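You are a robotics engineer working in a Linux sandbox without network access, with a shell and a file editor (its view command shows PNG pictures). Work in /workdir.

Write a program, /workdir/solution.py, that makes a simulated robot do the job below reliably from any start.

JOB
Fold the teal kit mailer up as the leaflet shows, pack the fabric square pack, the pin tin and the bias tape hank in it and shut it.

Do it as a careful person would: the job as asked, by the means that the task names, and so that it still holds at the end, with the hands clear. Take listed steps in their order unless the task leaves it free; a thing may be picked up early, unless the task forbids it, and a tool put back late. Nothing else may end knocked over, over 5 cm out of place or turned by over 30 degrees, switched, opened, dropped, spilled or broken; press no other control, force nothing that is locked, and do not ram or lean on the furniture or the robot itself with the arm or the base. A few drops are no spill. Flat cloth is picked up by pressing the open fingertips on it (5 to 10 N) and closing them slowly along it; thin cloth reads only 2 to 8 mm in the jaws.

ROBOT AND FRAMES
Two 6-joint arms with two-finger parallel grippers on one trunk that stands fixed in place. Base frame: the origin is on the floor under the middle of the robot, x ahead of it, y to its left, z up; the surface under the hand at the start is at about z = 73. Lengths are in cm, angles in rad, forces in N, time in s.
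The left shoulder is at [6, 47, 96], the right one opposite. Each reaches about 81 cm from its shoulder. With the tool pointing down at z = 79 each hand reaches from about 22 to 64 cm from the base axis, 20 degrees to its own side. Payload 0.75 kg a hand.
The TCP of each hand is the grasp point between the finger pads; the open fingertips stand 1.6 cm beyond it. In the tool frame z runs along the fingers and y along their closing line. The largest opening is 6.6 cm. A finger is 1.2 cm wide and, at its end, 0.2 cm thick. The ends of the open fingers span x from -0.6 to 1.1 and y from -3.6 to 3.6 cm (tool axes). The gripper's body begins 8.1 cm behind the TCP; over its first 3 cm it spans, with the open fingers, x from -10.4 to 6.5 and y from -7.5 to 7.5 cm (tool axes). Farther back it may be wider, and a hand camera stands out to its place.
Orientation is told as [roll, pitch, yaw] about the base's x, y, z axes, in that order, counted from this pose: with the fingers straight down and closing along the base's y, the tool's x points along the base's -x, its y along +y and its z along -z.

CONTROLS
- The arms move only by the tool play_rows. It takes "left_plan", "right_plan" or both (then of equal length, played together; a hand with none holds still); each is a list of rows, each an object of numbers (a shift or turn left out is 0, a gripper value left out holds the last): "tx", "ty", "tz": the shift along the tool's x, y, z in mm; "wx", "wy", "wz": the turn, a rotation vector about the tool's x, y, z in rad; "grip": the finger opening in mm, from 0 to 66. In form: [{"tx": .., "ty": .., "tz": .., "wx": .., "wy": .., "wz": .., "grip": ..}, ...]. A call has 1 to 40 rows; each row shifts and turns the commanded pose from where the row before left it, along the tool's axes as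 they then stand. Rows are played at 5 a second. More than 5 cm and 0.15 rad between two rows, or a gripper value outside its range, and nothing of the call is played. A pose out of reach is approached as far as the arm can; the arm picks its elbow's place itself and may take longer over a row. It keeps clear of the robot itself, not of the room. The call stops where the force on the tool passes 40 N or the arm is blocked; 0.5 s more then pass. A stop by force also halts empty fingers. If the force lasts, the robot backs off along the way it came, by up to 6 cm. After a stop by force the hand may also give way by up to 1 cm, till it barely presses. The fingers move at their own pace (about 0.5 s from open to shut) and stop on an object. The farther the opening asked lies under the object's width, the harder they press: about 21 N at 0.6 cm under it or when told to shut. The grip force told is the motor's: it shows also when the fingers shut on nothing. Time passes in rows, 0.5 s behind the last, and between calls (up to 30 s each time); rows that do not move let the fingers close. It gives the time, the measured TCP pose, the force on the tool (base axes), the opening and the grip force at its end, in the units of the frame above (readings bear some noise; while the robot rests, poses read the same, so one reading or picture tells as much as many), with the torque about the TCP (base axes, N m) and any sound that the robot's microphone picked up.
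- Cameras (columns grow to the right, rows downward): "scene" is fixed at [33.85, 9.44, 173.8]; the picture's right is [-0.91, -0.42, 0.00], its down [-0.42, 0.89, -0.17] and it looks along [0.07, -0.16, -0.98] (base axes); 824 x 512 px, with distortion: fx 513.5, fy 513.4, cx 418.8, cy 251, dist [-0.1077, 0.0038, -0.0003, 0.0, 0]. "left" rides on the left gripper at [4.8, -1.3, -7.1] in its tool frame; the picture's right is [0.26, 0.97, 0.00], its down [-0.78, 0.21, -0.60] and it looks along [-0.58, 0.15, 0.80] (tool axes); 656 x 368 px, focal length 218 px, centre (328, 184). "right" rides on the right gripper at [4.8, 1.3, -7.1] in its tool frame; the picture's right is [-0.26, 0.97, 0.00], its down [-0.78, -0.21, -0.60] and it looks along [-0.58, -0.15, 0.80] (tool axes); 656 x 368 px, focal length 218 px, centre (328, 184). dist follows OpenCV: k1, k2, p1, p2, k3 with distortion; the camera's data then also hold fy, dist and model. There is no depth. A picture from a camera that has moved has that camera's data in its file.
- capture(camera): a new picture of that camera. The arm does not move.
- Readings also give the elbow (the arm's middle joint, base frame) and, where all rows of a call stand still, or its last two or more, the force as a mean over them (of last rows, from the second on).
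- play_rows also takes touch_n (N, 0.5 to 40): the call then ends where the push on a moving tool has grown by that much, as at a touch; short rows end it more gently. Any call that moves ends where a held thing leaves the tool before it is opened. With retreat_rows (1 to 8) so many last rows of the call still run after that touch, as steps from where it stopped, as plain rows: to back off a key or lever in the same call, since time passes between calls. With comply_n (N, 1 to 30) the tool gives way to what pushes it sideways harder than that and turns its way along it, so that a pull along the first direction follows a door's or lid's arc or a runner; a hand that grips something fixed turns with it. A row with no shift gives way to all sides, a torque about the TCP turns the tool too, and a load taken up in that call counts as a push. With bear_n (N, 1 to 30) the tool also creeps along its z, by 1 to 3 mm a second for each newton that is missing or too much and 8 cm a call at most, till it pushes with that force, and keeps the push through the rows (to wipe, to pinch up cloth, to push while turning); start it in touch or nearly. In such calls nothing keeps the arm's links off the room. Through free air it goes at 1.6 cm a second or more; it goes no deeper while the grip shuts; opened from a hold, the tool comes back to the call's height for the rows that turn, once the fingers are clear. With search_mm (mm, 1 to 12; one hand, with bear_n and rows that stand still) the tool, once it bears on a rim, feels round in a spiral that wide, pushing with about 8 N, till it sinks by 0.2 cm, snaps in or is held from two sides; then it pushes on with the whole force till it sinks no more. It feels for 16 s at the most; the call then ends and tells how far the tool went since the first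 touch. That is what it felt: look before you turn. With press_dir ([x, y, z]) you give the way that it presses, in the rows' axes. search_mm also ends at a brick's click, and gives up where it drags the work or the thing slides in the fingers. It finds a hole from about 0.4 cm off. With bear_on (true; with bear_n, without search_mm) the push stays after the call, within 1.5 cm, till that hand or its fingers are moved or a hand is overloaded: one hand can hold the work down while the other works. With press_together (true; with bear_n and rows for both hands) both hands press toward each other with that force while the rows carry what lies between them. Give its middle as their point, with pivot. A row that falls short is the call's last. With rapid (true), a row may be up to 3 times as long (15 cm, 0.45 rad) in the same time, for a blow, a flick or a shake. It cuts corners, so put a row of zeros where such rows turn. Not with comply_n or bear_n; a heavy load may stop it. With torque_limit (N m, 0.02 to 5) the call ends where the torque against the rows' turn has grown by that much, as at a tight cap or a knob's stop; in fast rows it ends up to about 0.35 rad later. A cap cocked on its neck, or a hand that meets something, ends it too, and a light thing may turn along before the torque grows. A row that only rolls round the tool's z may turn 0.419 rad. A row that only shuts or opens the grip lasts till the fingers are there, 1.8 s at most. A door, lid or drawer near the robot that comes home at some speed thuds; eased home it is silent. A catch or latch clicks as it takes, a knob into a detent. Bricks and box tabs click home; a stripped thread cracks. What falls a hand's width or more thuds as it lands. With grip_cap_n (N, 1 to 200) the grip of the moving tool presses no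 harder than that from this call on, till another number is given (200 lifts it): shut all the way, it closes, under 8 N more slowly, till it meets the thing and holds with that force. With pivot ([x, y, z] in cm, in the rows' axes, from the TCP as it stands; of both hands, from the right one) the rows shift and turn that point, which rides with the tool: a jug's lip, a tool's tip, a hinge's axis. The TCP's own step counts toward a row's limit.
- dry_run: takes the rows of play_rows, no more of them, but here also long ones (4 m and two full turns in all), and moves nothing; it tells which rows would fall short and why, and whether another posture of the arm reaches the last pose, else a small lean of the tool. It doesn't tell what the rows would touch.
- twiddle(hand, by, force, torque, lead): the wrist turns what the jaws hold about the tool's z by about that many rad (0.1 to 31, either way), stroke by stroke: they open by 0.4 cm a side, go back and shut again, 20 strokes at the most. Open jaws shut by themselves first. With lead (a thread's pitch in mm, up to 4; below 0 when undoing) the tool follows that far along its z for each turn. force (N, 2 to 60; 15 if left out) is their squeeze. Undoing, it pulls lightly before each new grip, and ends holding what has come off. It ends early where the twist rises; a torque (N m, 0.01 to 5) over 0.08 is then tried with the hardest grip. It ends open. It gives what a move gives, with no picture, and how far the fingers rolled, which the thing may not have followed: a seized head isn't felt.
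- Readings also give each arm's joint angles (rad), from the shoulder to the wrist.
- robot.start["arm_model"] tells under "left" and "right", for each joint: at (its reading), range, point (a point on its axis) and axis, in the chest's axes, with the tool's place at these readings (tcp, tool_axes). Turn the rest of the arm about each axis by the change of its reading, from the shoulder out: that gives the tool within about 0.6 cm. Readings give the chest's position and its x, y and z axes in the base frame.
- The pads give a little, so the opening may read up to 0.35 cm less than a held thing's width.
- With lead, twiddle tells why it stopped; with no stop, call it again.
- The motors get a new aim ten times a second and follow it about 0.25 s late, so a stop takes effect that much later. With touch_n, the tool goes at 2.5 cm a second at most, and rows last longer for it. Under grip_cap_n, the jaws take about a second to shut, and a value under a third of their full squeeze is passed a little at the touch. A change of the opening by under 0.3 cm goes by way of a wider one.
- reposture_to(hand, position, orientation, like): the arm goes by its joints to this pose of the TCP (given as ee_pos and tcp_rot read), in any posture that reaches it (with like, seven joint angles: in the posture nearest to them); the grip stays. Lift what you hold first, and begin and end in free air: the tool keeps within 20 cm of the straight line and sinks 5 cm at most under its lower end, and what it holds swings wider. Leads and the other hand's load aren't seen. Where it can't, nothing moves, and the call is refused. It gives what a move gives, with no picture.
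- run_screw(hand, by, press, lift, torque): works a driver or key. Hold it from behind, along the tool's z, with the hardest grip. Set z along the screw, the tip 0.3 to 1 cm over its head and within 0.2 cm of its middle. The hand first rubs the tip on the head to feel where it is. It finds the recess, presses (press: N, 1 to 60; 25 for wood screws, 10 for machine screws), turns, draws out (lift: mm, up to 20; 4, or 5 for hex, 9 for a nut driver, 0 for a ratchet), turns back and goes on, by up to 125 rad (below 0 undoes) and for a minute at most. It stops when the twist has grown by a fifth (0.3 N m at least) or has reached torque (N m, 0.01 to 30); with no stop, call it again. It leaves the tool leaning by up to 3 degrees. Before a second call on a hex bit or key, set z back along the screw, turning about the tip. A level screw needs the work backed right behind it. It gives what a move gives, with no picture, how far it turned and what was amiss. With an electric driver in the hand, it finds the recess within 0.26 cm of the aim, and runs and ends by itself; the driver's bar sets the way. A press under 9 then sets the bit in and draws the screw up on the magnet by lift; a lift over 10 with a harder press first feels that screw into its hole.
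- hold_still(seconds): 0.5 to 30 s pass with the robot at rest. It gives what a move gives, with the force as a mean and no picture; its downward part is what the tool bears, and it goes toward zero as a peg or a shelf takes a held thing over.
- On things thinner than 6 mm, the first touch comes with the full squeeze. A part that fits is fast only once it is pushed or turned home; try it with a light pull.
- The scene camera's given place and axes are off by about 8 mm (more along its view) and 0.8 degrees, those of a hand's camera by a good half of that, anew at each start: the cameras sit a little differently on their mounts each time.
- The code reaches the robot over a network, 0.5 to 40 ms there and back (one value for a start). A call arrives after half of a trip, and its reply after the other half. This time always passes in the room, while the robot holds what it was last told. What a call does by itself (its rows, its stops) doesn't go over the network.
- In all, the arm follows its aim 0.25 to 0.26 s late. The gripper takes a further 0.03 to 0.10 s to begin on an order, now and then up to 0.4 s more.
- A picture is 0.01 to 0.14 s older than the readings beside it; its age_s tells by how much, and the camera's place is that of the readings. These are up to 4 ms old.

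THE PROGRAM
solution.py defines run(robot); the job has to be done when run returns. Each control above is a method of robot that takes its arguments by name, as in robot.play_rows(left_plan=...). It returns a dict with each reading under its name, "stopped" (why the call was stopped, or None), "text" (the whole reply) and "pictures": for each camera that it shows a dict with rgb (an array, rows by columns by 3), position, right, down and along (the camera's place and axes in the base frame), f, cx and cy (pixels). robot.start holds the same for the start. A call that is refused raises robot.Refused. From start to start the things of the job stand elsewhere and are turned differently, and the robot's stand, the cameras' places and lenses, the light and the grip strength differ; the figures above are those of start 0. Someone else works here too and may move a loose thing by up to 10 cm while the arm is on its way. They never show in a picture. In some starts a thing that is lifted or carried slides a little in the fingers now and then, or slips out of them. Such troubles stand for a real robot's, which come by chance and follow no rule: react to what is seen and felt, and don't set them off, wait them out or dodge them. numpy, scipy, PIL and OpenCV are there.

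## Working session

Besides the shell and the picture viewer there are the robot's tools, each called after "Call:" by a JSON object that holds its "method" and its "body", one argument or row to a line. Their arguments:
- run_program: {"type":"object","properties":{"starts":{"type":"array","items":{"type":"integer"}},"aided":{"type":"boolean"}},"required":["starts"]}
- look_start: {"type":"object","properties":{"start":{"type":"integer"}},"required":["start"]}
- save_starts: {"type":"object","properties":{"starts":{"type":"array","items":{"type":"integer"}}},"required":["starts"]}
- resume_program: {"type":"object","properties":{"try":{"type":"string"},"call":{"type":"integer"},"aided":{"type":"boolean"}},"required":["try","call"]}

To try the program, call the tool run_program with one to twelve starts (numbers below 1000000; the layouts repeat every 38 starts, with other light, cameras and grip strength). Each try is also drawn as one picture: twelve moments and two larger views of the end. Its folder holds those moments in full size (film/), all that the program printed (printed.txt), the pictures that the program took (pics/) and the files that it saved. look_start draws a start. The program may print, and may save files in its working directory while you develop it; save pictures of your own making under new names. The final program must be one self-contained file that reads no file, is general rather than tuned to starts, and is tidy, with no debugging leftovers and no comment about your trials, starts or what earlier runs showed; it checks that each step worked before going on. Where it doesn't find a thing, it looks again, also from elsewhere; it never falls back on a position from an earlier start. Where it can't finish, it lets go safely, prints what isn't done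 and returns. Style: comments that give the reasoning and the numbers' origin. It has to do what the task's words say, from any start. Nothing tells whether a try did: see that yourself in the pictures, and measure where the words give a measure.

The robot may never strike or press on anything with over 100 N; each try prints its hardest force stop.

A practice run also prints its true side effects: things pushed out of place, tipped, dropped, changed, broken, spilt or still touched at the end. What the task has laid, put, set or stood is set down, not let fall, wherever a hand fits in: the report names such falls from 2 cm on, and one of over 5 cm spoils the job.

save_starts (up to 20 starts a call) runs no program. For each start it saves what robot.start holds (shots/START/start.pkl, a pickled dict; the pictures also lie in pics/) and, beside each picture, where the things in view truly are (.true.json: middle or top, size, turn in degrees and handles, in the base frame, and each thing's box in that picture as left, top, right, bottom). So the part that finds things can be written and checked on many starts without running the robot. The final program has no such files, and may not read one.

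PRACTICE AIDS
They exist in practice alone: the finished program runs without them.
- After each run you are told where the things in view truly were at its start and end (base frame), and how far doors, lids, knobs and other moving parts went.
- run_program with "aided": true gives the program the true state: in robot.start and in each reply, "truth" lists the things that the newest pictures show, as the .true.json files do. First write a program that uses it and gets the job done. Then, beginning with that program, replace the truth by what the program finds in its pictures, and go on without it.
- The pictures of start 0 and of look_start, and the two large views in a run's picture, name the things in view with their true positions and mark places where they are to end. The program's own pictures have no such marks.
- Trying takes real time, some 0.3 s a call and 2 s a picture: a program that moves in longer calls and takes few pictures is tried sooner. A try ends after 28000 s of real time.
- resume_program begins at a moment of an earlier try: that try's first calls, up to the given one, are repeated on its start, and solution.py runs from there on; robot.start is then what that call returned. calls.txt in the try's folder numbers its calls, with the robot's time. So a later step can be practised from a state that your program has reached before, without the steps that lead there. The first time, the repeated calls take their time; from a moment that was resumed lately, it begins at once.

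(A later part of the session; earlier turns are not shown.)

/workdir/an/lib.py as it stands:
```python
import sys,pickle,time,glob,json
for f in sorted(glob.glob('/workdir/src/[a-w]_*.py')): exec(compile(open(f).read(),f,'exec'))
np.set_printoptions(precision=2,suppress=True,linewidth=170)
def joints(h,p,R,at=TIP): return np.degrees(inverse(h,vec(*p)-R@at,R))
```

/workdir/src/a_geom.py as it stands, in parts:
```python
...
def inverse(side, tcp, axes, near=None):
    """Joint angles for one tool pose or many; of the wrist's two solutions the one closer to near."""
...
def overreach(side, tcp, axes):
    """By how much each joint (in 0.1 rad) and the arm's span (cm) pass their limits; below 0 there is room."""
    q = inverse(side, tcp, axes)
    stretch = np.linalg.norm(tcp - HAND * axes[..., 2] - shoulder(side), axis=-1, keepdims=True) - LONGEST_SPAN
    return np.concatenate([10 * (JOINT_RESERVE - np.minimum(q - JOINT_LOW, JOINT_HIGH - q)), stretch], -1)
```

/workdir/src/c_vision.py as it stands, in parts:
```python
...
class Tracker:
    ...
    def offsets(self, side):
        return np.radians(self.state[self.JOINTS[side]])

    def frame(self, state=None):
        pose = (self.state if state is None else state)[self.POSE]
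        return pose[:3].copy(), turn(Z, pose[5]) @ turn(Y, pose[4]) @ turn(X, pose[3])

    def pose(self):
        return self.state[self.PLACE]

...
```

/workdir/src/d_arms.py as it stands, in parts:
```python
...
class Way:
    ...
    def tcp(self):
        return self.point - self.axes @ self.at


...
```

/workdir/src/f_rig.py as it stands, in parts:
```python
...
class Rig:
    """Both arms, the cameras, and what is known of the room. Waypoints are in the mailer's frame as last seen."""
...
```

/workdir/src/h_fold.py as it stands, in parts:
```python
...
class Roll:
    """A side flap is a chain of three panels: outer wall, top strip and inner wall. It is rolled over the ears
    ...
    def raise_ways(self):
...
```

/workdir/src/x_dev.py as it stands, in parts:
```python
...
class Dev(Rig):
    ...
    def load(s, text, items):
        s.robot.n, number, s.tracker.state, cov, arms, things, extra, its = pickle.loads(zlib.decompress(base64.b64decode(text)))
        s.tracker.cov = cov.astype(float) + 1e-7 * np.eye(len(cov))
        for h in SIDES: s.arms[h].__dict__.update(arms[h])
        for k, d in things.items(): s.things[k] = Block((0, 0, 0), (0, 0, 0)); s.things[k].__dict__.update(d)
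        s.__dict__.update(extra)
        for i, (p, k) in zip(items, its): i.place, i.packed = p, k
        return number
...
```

```bash
cd /workdir; cat an/dry.py | head -70; cat > tmp/t.py <<'E'
import sys; sys.path.insert(0,'/workdir/an')
from lib import *
import base64,zlib
st=pickle.load(open('/workdir/shots/0/start.pkl','rb'))
for k in st['arm_model']['left']: print(k, st['arm_model']['left'][k] if k!='joints' else [j['range'] for j in st['arm_model']['left'][k]])
class R: start=st
for run,call in (('080_start0',345),('080_start1',289),('080_start12',344)):
    d=pickle.loads(zlib.decompress(base64.b64decode(pickle.load(open(f'/workdir/runs/{run}/marks.pkl','rb'))[call][1])))
    rig=Rig(R); rig.tracker.state=d[2]; print(run,rig.tracker.pose(),'off',d[2][6:12])
    o,B=rig.tracker.frame()
    for w in Roll(rig,'left').raise_ways()[0]:
        q=inverse('left',o+B@w.tcp(),B@w.axes); print(q-rig.tracker.offsets('left'),overreach('left',o+B@w.tcp(),B@w.axes)[-1].round(1))
E
python tmp/t.py
```

```text
"""Kinematic harness: runs the job with ideal arms and card on the saved layouts; reports what lacks reach or room."""
from lib import *
PARTS = ['f+'] * 18 + ['f-'] * 18 + ['rail'] * 10 + ['cam', 'mount', 'stalk'] + ['wrist'] * 3 + ['load'] + ['arm'] * 3
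class R0:
    class Refused(Exception): pass
def truth(i):
    T={}
    for c in ('scene','left','right'):
        for t in json.load(open(f'../shots/{i}/pics/000_{c}.true.json'))['things']: T.setdefault(t['name'],t)
    return T
class Fake(Rig):
    def __init__(s,i):
        r=R0(); r.start=pickle.load(open(f'../shots/{i}/start.pkl','rb')); super().__init__(r); s.T=truth(i); s.w={'left':6.6,'right':6.6}; s.bad={}; s.t=0; s.calls=0; s.moves=[]
    def wait(s,sec): s.t+=sec
    def note(s,k,x):
        if x>0:
            f=sys._getframe(2); n=[]
            while f.f_code.co_name in('move','creep','play','reach','travel','both'): n.append(f.f_code.co_name); f=f.f_back
            k=f"{k}@{f.f_code.co_name}:{f.f_lineno}{'r' if 'reach' in n else 't' if 'travel' in n else ''}"
            s.bad[k]=max(s.bad.get(k,0),x)
    def play(s,paths,step=3.,free=False,frame=None,**o):
        frame=frame or s.tracker.frame(); n=0; s.calls+=1
        for h,ways in paths.items():
            a=s.arms[h]; st=a.expand(ways,frame,step); n=max(n,len(st))
            for k,todo in enumerate(st):
                g0=a.goal; a.row(*todo); tcp,axes=todo[:2]
                ov=overreach(h,tcp,axes)
                for j in range(6): s.note(f'{h[0]}j{j+1}',ov[j]-(.8 if j not in(2,4) else 2))
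                s.note(h[0]+'span',ov[6]-.6); s.note(h[0]+'jump',np.abs(a.goal-g0).max()-.45)
                sp=arm_spheres(h,tcp,axes,max(a.grip,0),0)
                for name,b in s.things.items():
                    if name==getattr(s,'cur',None): continue
                    d=sp[:,3]-b.distance(sp[:,:3]); 
                    if name=='tray' and getattr(s,'cur',None): continue
                    s.note(f'{h[0]}{PARTS[d.argmax()]}-{name[:4]}',d.max()-.05)
                if free and step>2:
                    d=(sp[:,3]-panel_distances(s.tracker.placed(),sp[:,:3])); i,j=np.unravel_index(d.argmax(),d.shape)
                    if PARTS[j][0]!='f' and PARTS[j]!='load': s.note(f'{h[0]}{PARTS[j]}-{PANELS[i].name}',d.max())
                    o2=s.arms[OTHER[h]]; so=arm_spheres(o2.side,*o2.pose(),o2.grip); s.note('arms',(sp[:,3][:,None]+so[:,3]-cdist(sp[:,:3],so[:,:3])).max())
            a.read=a.goal; s.w[h]=a.grip if a.grip>0 else s.shutw
        s.t+=n*.2+.5
        if 'grip_cap_n' not in o and any(abs(w.push[2]+18)<.01 and abs(w.point[2]-1.4)<.1 for ws in paths.values() for w in ws): s.clicks+=1
    shutw=.3
    def width(s,h): return s.w[h]
    def view(s,c): return type('V',(),{'name':c})()
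    def fit(s,views,slip):
        if s.outcomes: s.tracker.expect(s.outcomes[0],1)
        s.outcomes=[]; return True
def see(self,rig,view,tolerance=0):
    t=rig.T[self.name]
    if getattr(rig,'held',None)==self.name:
        p,R=rig.arms[view.name].pose(); o,B=rig.tracker.frame(); self.rel=vec(.4,self.slot,0)
        self.place=vec(*(o+B@self.rel)[:2],rig.tracker.pose()[2])
    else: self.place=vec(*t['centre'][:2],t['yaw'])
    rig.things[self.name]=Block((*self.place[:2], TABLE_Z + 1), (self.size[0] / 2, self.size[1] / 2, 1.1), self.place[2]); return True
def slid(rig,side,item,lean): rig.held=item.name; return TIP
_carry=carry
def carry(rig,sides,pose,press):
    a=rig.tracker.pose(); _carry(rig,sides,pose,press); rig.tracker.state[Tracker.PLACE]=pose
    if np.any(a!=pose): rig.moves.append(pose.round().astype(int).tolist()); rig.note('slide',crowding(np.linspace(a,pose,9),outline(rig.tracker.angles()),rig.blocks()).max()-1.2)
_cg=choose_grasp
def choose_grasp(rig,item,sides):
    r=_cg(rig,item,sides)
    if len(sides)>1: rig.moves.append(f'{r[0][0].upper()}{r[2]}')
    return r
import lib; lib.slid=slid; lib.carry=carry; lib.choose_grasp=choose_grasp
def go(i,verbose=False):
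    rig=Fake(i); items=make_items(); b=rig.T['teal kit mailer']; rig.tracker.state[Tracker.PLACE]=*b['centre'][:2],(b['yaw']+270)%360-180
    Item.see=see; map_room(rig,View('scene',rig.robot.start),items); rig.nearest=max(24,b['centre'][0]-7.5)
    print(i,rig.tracker.pose(),[k for k in rig.things if k[:4] in('enve','leaf')]); t0=time.time()
at [0.54926, 0.28449, 0.0, 1.52001, 0.0, 1.35979, 0.54611]
range [[-3.05433, 3.05433], [-1.81514, 1.22173], [0.0, 0.0], [0.03491, 3.10669], [-3.05433, 3.05433], [-1.8326, 2.19911], [-3.05433, 3.05433]]
point [[6.0, 47.0, -4.8], [6.0, 47.0, 0.0], [6.0, 47.0, 0.0], [18.06, 39.62, 27.12], [34.65, 29.46, 22.49], [42.95, 24.38, 20.17], [42.75, 24.51, 9.7]]
axis [[0.0, 0.0, -1.0], [0.522, 0.8529, 0.0], [0.0, 0.0, 0.0], [0.522, 0.8529, 0.0], [-0.8297, 0.5079, 0.2316], [0.522, 0.8529, 0.0], [0.0194, -0.0119, 0.9997]]
slides [False, False, False, False, False, False, False]
tcp [42.57, 24.62, 0.2]
tool_axes [[-0.9998, 0.0023, 0.0186], [0.0025, 0.9999, 0.0118], [-0.0186, 0.0119, -0.9998]]
080_start0 [ 36.18 -17.38   9.88] off [-2.09  0.52 -0.5   5.29 -0.76 -4.65]
[-0.87  0.55  2.18 -2.69  0.54  1.48] -25.8
[-0.9   0.67  2.04 -2.72  0.52  1.48] -22.4
[-0.91  0.65  2.02 -2.68  0.46  1.44] -22.0
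[-0.91  0.65  2.02 -2.68  0.46  1.44] -22.0
[-0.91  0.65  2.02 -2.68  0.46  1.44] -22.0
[-0.91  0.65  2.02 -2.68  0.46  1.44] -22.0
[-0.92  0.61  2.   -2.59  0.36  1.34] -21.4
[-0.94  0.56  1.92 -2.03  0.18  0.77] -19.7
[-0.97  0.55  1.82 -0.7   0.2  -0.57] -17.4
[-0.99  0.56  1.69 -0.26  0.39 -1.01] -14.6
[-1.02  0.6   1.53 -0.12  0.61 -1.15] -11.5
[-1.03  0.64  1.4  -0.08  0.75 -1.19] -9.1
[-1.05  0.7   1.26 -0.06  0.87 -1.21] -7.0
[-1.07  0.77  1.11 -0.02  1.   -1.24] -4.8
[-1.09  0.85  0.94  0.03  1.12 -1.28] -2.7
080_start1 [ 37.51 -13.76  10.84] off [ 0.95 -0.28  0.38 -0.56  0.36 -0.81]
[-0.84  0.54  2.24 -2.54  0.59  1.43] -28.0
[-0.87  0.66  2.11 -2.58  0.57  1.44] -24.6
[-0.89  0.63  2.1  -2.55  0.5   1.39] -24.2
[-0.89  0.63  2.1  -2.55  0.5   1.39] -24.2
[-0.89  0.63  2.1  -2.55  0.5   1.39] -24.2
[-0.89  0.63  2.1  -2.55  0.5   1.39] -24.2
[-0.9   0.59  2.07 -2.47  0.4   1.3 ] -23.7
[-0.93  0.53  2.01 -2.07  0.21  0.89] -22.1
[-0.96  0.51  1.91 -0.89  0.17 -0.31] -19.8
[-0.98  0.51  1.79 -0.25  0.33 -0.95] -17.1
[-1.01  0.54  1.64 -0.06  0.53 -1.15] -14.0
[-1.03  0.58  1.52 -0.    0.66 -1.2 ] -11.7
[-1.05  0.63  1.4   0.03  0.78 -1.24] -9.5
[-1.07  0.69  1.27  0.08  0.89 -1.28] -7.4
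[-1.1   0.75  1.13  0.13  1.   -1.33] -5.3
080_start12 [ 36.16 -15.83   4.93] off [ 0.14  0.08  0.09  1.49  1.32 -1.71]
[-0.79  0.56  2.15 -2.32  0.55  1.29] -25.3
[-0.84  0.68  2.02 -2.37  0.53  1.3 ] -22.2
[-0.85  0.66  2.   -2.32  0.47  1.24] -21.8
[-0.85  0.66  2.   -2.32  0.47  1.24] -21.8
[-0.85  0.66  2.   -2.32  0.47  1.24] -21.8
[-0.85  0.66  2.   -2.32  0.47  1.24] -21.8
[-0.86  0.62  1.98 -2.2   0.39  1.11] -21.3
[-0.89  0.57  1.92 -1.72  0.25  0.61] -19.8
[-0.93  0.55  1.82 -0.9   0.24 -0.22] -17.7
[-0.96  0.55  1.7  -0.39  0.38 -0.75] -15.2
[-1.    0.59  1.55 -0.16  0.56 -0.98] -12.2
[-1.02  0.63  1.43 -0.09  0.69 -1.05] -10.0
[-1.04  0.67  1.31 -0.05  0.81 -1.1 ] -7.9
[-1.06  0.73  1.18  0.    0.91 -1.15] -5.9
[-1.09  0.8   1.04  0.07  1.02 -1.2 ] -4.0
```

```bash
cd /workdir; wc -l src/*.py; cat src/a_geom.py src/b_model.py
```

```text
   131 src/a_geom.py
   101 src/b_model.py
   258 src/c_vision.py
   107 src/d_arms.py
   177 src/e_plan.py
   155 src/f_rig.py
   159 src/g_hands.py
   286 src/h_fold.py
   186 src/i_pack.py
   143 src/j_shut.py
   129 src/k_main.py
   101 src/x_dev.py
  1933 total
import copy
import re
from dataclasses import dataclass, field, replace
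from functools import partial
from itertools import product

import cv2
import numpy as np
from scipy.ndimage import map_coordinates
from scipy.spatial.distance import cdist
from scipy.spatial.transform import Rotation

# ---------------------------------------------------------------- geometry

X, Y, Z = np.eye(3)
SIDES = {'left': 1, 'right': -1}
OTHER = {'left': 'right', 'right': 'left'}


def vec(*numbers):
    return np.array(numbers, float)


def unit(v):
    return v / np.linalg.norm(v)


def sind(degrees):
    return np.sin(np.radians(degrees))


def cosd(degrees):
    return np.cos(np.radians(degrees))


def spin(rotvec):
    """Rotation matrix of a rotation vector (rad)."""
    return cv2.Rodrigues(np.array(rotvec, float))[0]


def turn(axis, degrees):
    return spin(np.radians(degrees) * axis)


def rotvec_of(matrix):
    return Rotation.from_matrix(matrix).as_rotvec()


def attitude(yaw=0, du=0, dv=0):
    """Tool axes: fingers down and closing along the second axis, turned by yaw,
    then leaned so that the hand's body moves du and dv degrees along the first two axes."""
    return spin(np.radians([-dv, du, 0])) @ turn(Z, yaw) @ np.diag([-1., 1., -1.])


# ---------------------------------------------------------------- arm kinematics

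# Link sizes as robot.start['arm_model'] gives them (cm). The model's third joint is a dummy.
UPPER_ARM, FOREARM, HAND = vec(5.955, 0, 30), 30., 20.
# The usable ranges. Near the straight elbow (0.196) and wrist (0) small moves need wild joint turns,
# and the shoulder keeps 0.05 in reserve for pressing.
JOINT_LOW = vec(-3., -1.8, .55, -3., .2, -3.)
JOINT_HIGH = vec(3., 1.17, 3.05, 3., 2.15, 3.)
JOINT_RESERVE, LONGEST_SPAN = .08, 59.3
LINK_TO_TOOL = np.array([[0, 0, 1.], [0, 1, 0], [-1, 0, 0]])


def shoulder(side):
    return vec(6, 47 * SIDES[side], 96)


def read_joints(side, reading):
    """The six joint angles, signed so that both arms share one model."""
    q = np.array(reading[side + '_joint angles'])[[0, 1, 3, 4, 5, 6]]
    return q * [-1, 1, 1, -1, 1, -1] if side == 'left' else q


def forward(side, q):
    """TCP, tool axes, and a point on and the direction of each joint's axis."""
    base = spin(q[0] * Z)
    upper = base @ spin(q[1] * Y)
    fore = upper @ spin((q[2] - np.pi / 2) * Y)
    rolled = fore @ spin(q[3] * X)
    hand = rolled @ spin(q[4] * Y)
    top = shoulder(side)
    elbow = top + upper @ UPPER_ARM
    wrist = elbow + FOREARM * fore[:, 0]
    points = np.array([top, top, elbow, wrist, wrist, wrist])
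    axes = np.array([Z, base[:, 1], base[:, 1], fore[:, 0], rolled[:, 1], hand[:, 0]])
    return wrist + HAND * hand[:, 0], hand @ spin(q[5] * X) @ LINK_TO_TOOL, points, axes


def rotated(a, b, angle):
    return a * np.cos(angle) - b * np.sin(angle), a * np.sin(angle) + b * np.cos(angle)


def inverse(side, tcp, axes, near=None):
    """Joint angles for one tool pose or many; of the wrist's two solutions the one closer to near."""
    x, y, z = (tcp - HAND * axes[..., 2] - shoulder(side)).T
    upper = np.linalg.norm(UPPER_ARM)
    span = np.clip(np.sqrt(x * x + y * y + z * z), 1, upper + FOREARM - 1e-3)
    azimuth, slope = np.arctan2(y, x), np.arctan2(z, np.hypot(x, y))
    upper_slope = slope + np.arccos((upper ** 2 + span ** 2 - FOREARM ** 2) / (2 * upper * span))
    fore_slope = slope - np.arccos((FOREARM ** 2 + span ** 2 - upper ** 2) / (2 * FOREARM * span))

    def in_forearm(direction):
        x, y, z = direction.T
        x, y = rotated(x, y, -azimuth)
        x, z = rotated(x, z, -fore_slope)
        return x, y, z

    x, y, z = in_forearm(axes[..., 2])
    pitch, roll = np.arctan2(np.hypot(y, z), x), np.arctan2(y, -z)
    x, y, z = in_forearm(axes[..., 1])
    y, z = rotated(y, z, -roll)
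    z, x = rotated(z, x, -pitch)
    lift = np.arctan2(UPPER_ARM[2], UPPER_ARM[0]) - upper_slope
    q = vec(azimuth, lift, np.pi / 2 - fore_slope - lift, roll, pitch, np.arctan2(z, y)).T
    if near is None:
        return q
    flipped = q * [1, 1, 1, 1, -1, 1] + [0, 0, 0, np.pi, 0, np.pi]
    return min((near + (k - near + np.pi) % (2 * np.pi) - np.pi for k in (q, flipped)),
               key=lambda k: np.abs(k - near).sum())


def overreach(side, tcp, axes):
    """By how much each joint (in 0.1 rad) and the arm's span (cm) pass their limits; below 0 there is room."""
    q = inverse(side, tcp, axes)
    stretch = np.linalg.norm(tcp - HAND * axes[..., 2] - shoulder(side), axis=-1, keepdims=True) - LONGEST_SPAN
    return np.concatenate([10 * (JOINT_RESERVE - np.minimum(q - JOINT_LOW, JOINT_HIGH - q)), stretch], -1)


# ---------------------------------------------------------------- the mailer's shape

# Mailer frame: origin on the table under the middle of the base, u toward the lid, v to the left.
# The outlines (cm) were measured on the flat blank. The creases lie in the card's middle plane.
TABLE_Z, CARD = 73., .3


class Panel:
    def __init__(self, name, parent, hinge, outward, outline):
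        self.name, self.parent = name, parent
        self.hinge, self.outward = vec(*hinge, CARD / 2), vec(*outward, 0)
        self.axis = np.cross(self.outward, Z)  # a positive angle folds the panel up
        corners = np.array([(u, v, CARD / 2) for u, v in outline])
        if np.cross(corners[1] - corners[0], corners[2] - corners[1])[2] < 0:
            corners = corners[::-1]
        self.corners = corners
        self.edges = np.roll(corners, -1, 0) - corners
        self.normals = np.array([unit(np.cross(edge, Z)) for edge in self.edges])

    def on_crease(self, *points):
        return self.parent and all(abs((p - self.hinge) @ self.outward) < .01 for p in points)


def make_panels():
    def both(half):
        return half + [(u, -v) for u, v in reversed(half)]

    panels = [Panel('base', None, (0, 0), (1, 0), both([(-5.65, 9.3), (5.65, 9.3)])),
              Panel('front', 'base', (-5.65, 0), (-1, 0), both([(-11.85, 9), (-5.65, 9)])),
              Panel('back', 'base', (5.65, 0), (1, 0), both([(5.65, 9), (12, 9)])),
              Panel('lid', 'back', (12, 0), (1, 0), both([(12, 8.2), (23.05, 8.2)])),
              Panel('tuck', 'lid', (23.05, 0), (1, 0),
                    both([(23.05, 7.75), (26.55, 7.75), (27.65, 7.45), (28.45, 6.65), (28.75, 5.55)]))]
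    for side, s in SIDES.items():
        for name, parent, crease, outline in (
                ('front ear', 'front', 9, [(-11.65, 9), (-11.52, 11.65), (-10.17, 14.13),
                                           (-6.35, 14.13), (-6, 13.8), (-6, 9)]),
                ('back ear', 'back', 9, [(11.75, 9), (11.6, 11.7), (10.2, 14.13),
                                         (6.35, 14.13), (6, 13.8), (6, 9)]),
                ('outer', 'base', 9.3, [(-5.77, 9.3), (-5.77, 15.65), (5.77, 15.65), (5.77, 9.3)]),
                ('top', side + ' outer', 15.65, [(-5.35, 15.65), (-5.33, 16.4), (5.33, 16.4), (5.35, 15.65)]),
                ('inner', side + ' top', 16.4, [(-5.33, 16.4), (-5.02, 22.37), (5.02, 22.37), (5.33, 16.4)]),
                ('wing', 'lid', 8.2, [(12.25, 8.2), (12.7, 9.6), (13.4, 10.7), (14.4, 11.7), (15.6, 12.65),
                                      (17, 13.57), (20.5, 13.57), (22.38, 8.2)])):
            panels.append(Panel(f'{side} {name}', parent, (0, s * crease), (0, s), [(u, s * v) for u, v in outline]))
    return panels


PANELS = make_panels()
INDEX = {panel.name: i for i, panel in enumerate(PANELS)}


def lineage(i):
    """The panel's number and those of all panels between it and the base."""
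    return [i] + lineage(INDEX[PANELS[i].parent]) if i else []


CARRIED_BY = np.array([[j in lineage(i) for j in range(len(PANELS))] for i in range(len(PANELS))])


def edge_samples(step=.4):
    """Points on all cut edges and creases: panel, place, outward normal, and whether it is a cut."""
    samples = []
    for i, panel in enumerate(PANELS):
        children = [p for p in PANELS if p.parent == panel.name]
        for start, edge, normal in zip(panel.corners, panel.edges, panel.normals):
            if any(child.on_crease(start, start + edge) for child in children):
                continue
            count = max(1, int(np.linalg.norm(edge) / step))
            for point in start + np.outer((np.arange(count) + .5) / count, edge):
                in_notch = point[0] < -11 and abs(point[1]) < 1.3
                on_tab = abs(point[1]) > 22.3 and 1.8 < abs(point[0]) < 4.1
                if panel.on_crease(start, start + edge):
                    samples += [(i, point, normal, False), (i, point, -normal, False)]
                elif not in_notch and not on_tab:
                    samples.append((i, point, normal, True))
    return [np.array(column) for column in zip(*samples)]


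def place_panels(origin, axes, angles):
    """Rotation and shift that take each panel from the flat blank to its place."""
    rotations, shifts = [axes], [origin]
    for panel, angle in zip(PANELS[1:], angles[1:]):
        parent = INDEX[panel.parent]
        rotation = rotations[parent] @ turn(panel.axis, angle)
        rotations.append(rotation)
        shifts.append(shifts[parent] + (rotations[parent] - rotation) @ panel.hinge)
    return np.array(rotations), np.array(shifts)


def cast_rays(placed, eye, points, grow=0.):
    """For each panel and point: where the ray from the eye meets the panel (1 = at the point), or inf."""
    hits = []
    for panel, rotation, shift in zip(PANELS, *placed):
        start, ways = (eye - shift) @ rotation, (points - eye) @ rotation
        t = (CARD / 2 - start[2]) / (ways[:, 2] + 1e-12)
        beyond = (start + t[:, None] * ways) @ panel.normals.T - (panel.corners * panel.normals).sum(1)
        hits.append(np.where((t > 0) & (beyond.max(1) < grow), t, np.inf))
    return np.array(hits)
```

```bash
cd /workdir; cat src/c_vision.py
```

```text
# ---------------------------------------------------------------- seeing

class View:
    """One picture with its camera's data, white-balanced on the table."""

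    def __init__(self, name, reply, loaded=False):
        self.name, self.data, self.loaded = name, reply['pictures'][name], loaded
        self.eye = np.array(self.data['position'], float)
        axes = np.stack([self.data[k] for k in ('right', 'down', 'along')], 1)
        self.axes = Rotation.from_matrix(axes).as_matrix()
        self.joints = read_joints(name, reply) if name in SIDES else None
        rgb = self.data['rgb'].astype(np.float32)
        # The table is the largest thing that is bright in all three colours. It is cream, not grey.
        dimmest = rgb.min(2)
        table = (dimmest >= np.percentile(dimmest, 80)) & (dimmest <= np.percentile(dimmest, 95))
        self.rgb = rgb / np.maximum(np.median(rgb[table], 0), 60) * np.float32([1, .97, .88])
        red, green, blue = cv2.GaussianBlur(self.rgb, (0, 0), .6).transpose(2, 0, 1)
        yellowness, redness = (green - blue) / (green + blue + .1), (red - green) / (red + green + .1)
        # Each threshold lies half-way between the thing's colour under glare and that of the table or the wood.
        self.masks = {'yellow': (yellowness > .24) & (redness > .02), 'red': (redness > .12) & (yellowness < .09),
                      'blue': (yellowness < -.14) & (blue > .3)}
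        self.teal = (green - red) / (green + red + .15) * ~self.masks['blue']  # 0.3 on the card, else under 0.05
        self.red = red
        # 1 on card, -1 on the table, 0 on what may hide either: the dark robot and the coloured things.
        self.votes = np.float32(self.teal > .15) - ((self.teal < .08) & (red > .6) & (blue > .5))

    def pixels(self, pose, points):
        """Pixel coordinates and depth of points, seen from the pose (axes, eye)."""
        local = (points - pose[1]) @ pose[0]
        depth = local[..., 2]
        x, y = (local[..., k] / np.maximum(depth, .5) for k in (0, 1))
        data = self.data
        if 'dist' in data:
            k1, k2, p1, p2, k3 = data['dist']
            r2 = np.minimum(x * x + y * y, 1.5)
            radial = 1 + k1 * r2 + k2 * r2 ** 2 + k3 * r2 ** 3
            x, y = (x * radial + 2 * p1 * x * y + p2 * (r2 + 2 * x * x),
                    y * radial + 2 * p2 * x * y + p1 * (r2 + 2 * y * y))
        return np.stack([data['cx'] + data['f'] * x, data['cy'] + data.get('fy', data['f']) * y], -1) - .5, depth

    def sample(self, image, pixels, outside=0.):
        return map_coordinates(image, [pixels[..., 1], pixels[..., 0]], order=1, cval=outside)

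    def find_edges(self, pixels, normals, reach):
        """Along each normal, the offset (px) of the sharpest step from teal to something lighter."""
        steps = np.arange(-np.ceil(reach.max()) - 2, np.ceil(reach.max()) + 2.1, .5)
        lines = pixels[:, None] + steps[None, :, None] * normals[:, None]
        teal, red = self.sample(self.teal, lines, np.nan), self.sample(self.red, lines, np.nan)
        lighter = (red[:, 8:] > red[:, :-8] + .05) & (red[:, 8:] > .36)  # the fingers are darker than 0.36
        drop = np.where(lighter & (teal[:, :-8] > .15), teal[:, :-8] - teal[:, 8:], 0)
        drop *= np.clip(1.2 - .5 * (steps[4:-4] / reach[:, None]) ** 2, 0, 1) * (np.abs(steps[4:-4]) <= reach[:, None])
        best, rows = drop.argmax(1), np.arange(len(pixels))
        # Blur mixes colours linearly, so the edge lies where green minus red is at half height.
        window = self.sample(self.rgb[..., 1] - self.rgb[..., 0], lines[rows[:, None], best[:, None] + np.arange(9)])
        share = np.clip((window - window[:, -1:]) / np.maximum(window[:, :1] - window[:, -1:], 1e-3), 0, 1)
        return steps[best] + .5 * (share.sum(1) - .5), drop[rows, best] > .13


class Tracker:
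    """Kalman filter over all that the pictures of the mailer tell.

    The motors' readings are off by a constant angle in each joint, which puts the fingertips
    up to 1 cm from where they are read, and the cameras sit askew. The blank's outline is known,
    so each picture of it corrects these errors along with its own pose and crease angles.
    Lengths are in cm and angles in degrees.
    """
    JOINTS = {'right': slice(0, 6), 'left': slice(6, 12)}
    MOUNT = {'right': slice(12, 18), 'left': slice(18, 24), 'scene': slice(24, 30)}
    JITTER = slice(30, 36)  # what one picture's camera pose has beyond the model
    POSE = slice(36, 42)    # x, y, z, roll, pitch, yaw of the mailer
    PLACE = [36, 37, 41]    # of these, the three that change as it slides
    CREASES = 42            # then one angle for each panel

    def __init__(self):
        hand_mount, scene_mount = [.3] * 3 + [.3] * 3, [.8] * 3 + [1.2] * 3
        spread = [1.6] * 12 + hand_mount * 2 + scene_mount + [0] * 6 + [0, 0, .01, .02, .02, 0] + [.1] * len(PANELS)
        self.cov = np.diag(np.square(spread)) + 1e-8 * np.eye(len(spread))
        self.state = np.zeros(len(spread))
        self.state[self.POSE] = 33, -15, TABLE_Z, 0, 0, 0
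        self.samples = edge_samples()

    def offsets(self, side):
        return np.radians(self.state[self.JOINTS[side]])

    def frame(self, state=None):
        pose = (self.state if state is None else state)[self.POSE]
        return pose[:3].copy(), turn(Z, pose[5]) @ turn(Y, pose[4]) @ turn(X, pose[3])

    def pose(self):
        return self.state[self.PLACE]

    def angle(self, name):
        return self.state[self.CREASES + INDEX[name]]

    def angles(self):
        return self.state[self.CREASES:].copy()

    def placed(self, state=None):
        state = self.state if state is None else state
        return place_panels(*self.frame(state), state[self.CREASES:])

    def reset(self, i, value, spread):
        self.state[i] = value
        self.cov[i, :] = self.cov[:, i] = 0
        self.cov[i, i] = spread ** 2

    def expect(self, folds, spread):
        for name, angle in folds.items():
            self.reset(self.CREASES + INDEX[name], angle, spread)

    def loosen(self, slip):
        """The mailer may have slid this far, and its bent creases may have crept."""
        self.cov[self.PLACE, self.PLACE] += np.square([slip, slip, 5 * slip])
        bent = self.CREASES + np.flatnonzero(np.abs(self.angles()) > 5)
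        self.cov[bent, bent] += .5

    def camera(self, view, state=None):
        """The camera's true axes and place, and the axes of the joints that carry it."""
        state = self.state if state is None else state
        axes, eye, joints = view.axes, view.eye, None
        if view.name in SIDES:
            tcp, tool = forward(view.name, view.joints)[:2]
            true_tcp, true_tool, *joints = forward(view.name, view.joints + np.radians(state[self.JOINTS[view.name]]))
            axes, eye = true_tool @ tool.T @ axes, true_tcp + true_tool @ tool.T @ (eye - tcp)
        error = state[self.MOUNT[view.name]] + state[self.JITTER]
        return axes @ spin(np.radians(error[:3])), eye + axes @ error[3:], joints

    def visible_edges(self, view, state):
        """The samples at which the picture should show teal ending: panel, flat point, flat way outward."""
        axes, eye, _ = self.camera(view, state)
        placed = self.placed(state)
        owner, flat, normal, cut = self.samples
        rotation, shift = placed[0][owner], placed[1][owner]
        sight = flat - np.einsum('nji,nj->ni', rotation, eye - shift)
        distance = np.linalg.norm(sight, axis=1)
        sight /= distance[:, None]
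        along = np.cross(Z, normal)
        across = np.cross(along, sight)
        across /= np.linalg.norm(across, axis=1)[:, None] + 1e-9
        across *= np.where((across * normal).sum(1) < 0, -1, 1)[:, None]
        # Only the card's faces are teal, its cut edges are brown. A crease is rounded.
        flat = flat + CARD / 2 * np.where(cut[:, None], -np.sign(sight[:, 2:]) * Z, across)
        points = np.einsum('nij,nj->ni', rotation, flat) + shift
        outward = np.einsum('nij,nj->ni', rotation, across)
        hits = cast_rays(placed, eye, points, .15)
        hits[owner, np.arange(len(owner))] = np.inf
        hidden = hits.min(0) < 1 - .5 / distance
        pixel = distance / view.data['f']
        clear = np.isinf(cast_rays(placed, eye, points + outward * (.2 + 2 * pixel)[:, None], .1).min(0))
        brown = cut & (-(sight * normal).sum(1) * CARD > 2.2 * pixel)
        broad = ~cut | (np.abs(sight[:, 2]) > .12)
        pixels, depth = view.pixels((axes, eye), points)
        inside = (depth > 3) & (pixels > 4).all(1) & (pixels < np.array(view.teal.shape[::-1]) - 5).all(1)
        keep = inside & ~hidden & (clear | brown) & broad & (np.abs((sight * along).sum(1)) < .95)
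        return owner[keep], flat[keep], across[keep], along[keep]

    def predict(self, view, state, owner, flat, across, along):
        """Pixels and picture normals of edge samples, and how the state moves them along those normals."""
        axes, eye, joints = self.camera(view, state)
        rotations, shifts = self.placed(state)
        points, across, along = (np.einsum('nij,nj->ni', rotations[owner], k) for k in (flat, across, along))
        points = points + shifts[owner]
        pixels = view.pixels((axes, eye), points)[0]
        slope = np.stack([view.pixels((axes, eye), points + .01 * k)[0] - pixels for k in (X, Y, Z)], 2) / .01
        normals = np.einsum('nij,nj->ni', slope, along)[:, ::-1] * [1, -1]
        normals /= np.linalg.norm(normals, axis=1)[:, None]
        normals *= np.sign(np.einsum('ni,nij,nj->n', normals, slope, across))[:, None]
        pull = np.einsum('ni,nij->nj', normals, slope)
        moment = np.cross(points, pull)

        def swing(pivots, directions):
            return np.radians(moment @ directions.T - pull @ np.cross(directions, pivots).T)

        jacobian = np.zeros((len(points), len(state)))
        jacobian[:, self.MOUNT[view.name]] = jacobian[:, self.JITTER] = -np.hstack([swing(eye, axes.T), pull @ axes])
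        if joints:
            jacobian[:, self.JOINTS[view.name]] = -swing(*joints)
        jacobian[:, self.POSE] = np.hstack([pull, swing(shifts[0], rotations[0].T)])
        pivots = np.einsum('nij,nj->ni', rotations, [p.hinge for p in PANELS]) + shifts
        directions = np.einsum('nij,nj->ni', rotations, [p.axis for p in PANELS])
        jacobian[:, self.CREASES:] = swing(pivots, directions) * CARRIED_BY[owner]
        return pixels, normals, jacobian

    def update(self, view):
        """Fit the state to the picture's edges. Returns how many fit, and their share of those found."""
        for i, spread in zip(range(self.JITTER.start, self.JITTER.stop), [.12] * 3 + [.04] * 3):
            self.reset(i, 0, spread * (5 if view.loaded else 1))  # an arm that presses bends past its readings
        state, cov, information = self.state.copy(), self.cov, np.linalg.inv(self.cov)
        fitting = found = np.zeros(0, bool)
        for widest in (40, 25, 15, 9, 5, 3, 3):
            edges = self.visible_edges(view, state)
            if len(edges[0]) < 20:
                return 0, 0.
            pixels, normals, jacobian = self.predict(view, state, *edges)
            reach = np.minimum(3 + 2.5 * np.sqrt((jacobian @ self.cov * jacobian).sum(1)), widest)
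            offset, found = view.find_edges(pixels, normals, reach)
            target = pixels + offset[:, None] * normals
            for _ in range(3):
                pixels, normals, jacobian = self.predict(view, state, *edges)
                miss = ((target - pixels) * normals).sum(1)
                # Neighbouring samples share their errors, so each counts as a third of a measurement.
                noise = np.hypot(reach / 5, .03 * np.linalg.norm(jacobian[:, self.POSE][:, :3], axis=1))
                weight = found / (1 + (miss / noise) ** 2) / (3 * noise ** 2)
                cov = np.linalg.inv(information + jacobian.T @ (weight[:, None] * jacobian))
                state = state + cov @ (jacobian.T @ (weight * miss) + information @ (self.state - state))
            fitting = found & (np.abs(miss) < 1.5 * noise)
        share = fitting.sum() / max(found.sum(), 1)
        if fitting.sum() >= 20 and share > .5:
            self.state, self.cov = state, cov
            self.state[self.JITTER] = 0
        return fitting.sum(), share

    def outlines(self, state):
        return [panel.corners @ rotation.T + shift for panel, rotation, shift in zip(PANELS, *self.placed(state))]

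    def search_pose(self, view, yaws):
        """Find the mailer anywhere on the table by its silhouette in a picture from above."""
        cell, low, size = .5, vec(-10, -85), (260, 260)
        axes, eye, _ = self.camera(view)
        grid = np.dstack([low + cell * np.indices(size).transpose(1, 2, 0), np.full(size, TABLE_Z)])
        votes = view.sample(view.votes, view.pixels((axes, eye), grid)[0])
        best = (-np.inf,)
        for yaw in yaws:
            state = self.state.copy()
            state[self.PLACE[2]] = yaw
            shadows = [(eye + (c - eye) * (eye[2] - TABLE_Z) / (eye[2] - c[:, 2:]))[:, :2] for c in self.outlines(state)]
            corner, far = np.vstack(shadows).min(0), np.vstack(shadows).max(0)
            shape = np.zeros(((far - corner) / cell + 2).astype(int), np.float32)
            for shadow in shadows:
                cv2.fillConvexPoly(shape, ((shadow - corner)[:, ::-1] / cell * 16).astype(np.int32), 1, shift=4)
            scores = cv2.matchTemplate(votes, shape, cv2.TM_CCORR)
            place = low + cell * np.array(np.unravel_index(scores.argmax(), scores.shape))
            best = max(best, (scores.max(), *(self.pose()[:2] + place - corner), yaw))
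        for i, value, spread in zip(self.PLACE, best[1:], (1.5, 1.5, 4.)):
            self.reset(i, value, spread)

    def agreement(self, view):
        """The pixels of card and of table within the mailer's silhouette, as shares of all card in the picture."""
        pose, shape = self.camera(view)[:2], np.zeros(view.teal.shape, np.uint8)
        for corners in self.outlines(self.state):
            # Part of a panel may lie behind a hand's camera, so the outline is taken point by point.
            pixels, depth = view.pixels(pose, np.linspace(corners, np.roll(corners, 1, 0), 20).reshape(-1, 3))
            if (depth > 1).sum() > 2:
                cv2.fillConvexPoly(shape, cv2.convexHull((pixels[depth > 1] * 16).astype(np.int32)), 1, shift=4)
        within, card = view.votes[shape > 0], (view.votes > 0).sum() + 1000
        return (within > 0).sum() / card, (within < 0).sum() / card

    def patches(self, view, mask, frame, half, cell, gap):
        """A mask's patches as points in the first two axes of a frame. Parts under gap apart count as one."""
        grid = np.indices(np.int32(2 * vec(*half) / cell)).transpose(1, 2, 0) * cell - half
        pixels, depth = view.pixels(self.camera(view)[:2], frame[0] + grid @ frame[1][:, :2].T)
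        marked = np.uint8((view.sample(np.float32(mask), pixels) > .5) & (depth > 2))
        marked = cv2.morphologyEx(marked, cv2.MORPH_OPEN, np.ones((3, 3), np.uint8))
        disc = cv2.getStructuringElement(cv2.MORPH_ELLIPSE, (int(gap / cell) | 1,) * 2)
        count, labels = cv2.connectedComponents(cv2.dilate(marked, disc))
        return [grid[labels * marked == k] for k in range(1, count)]
```

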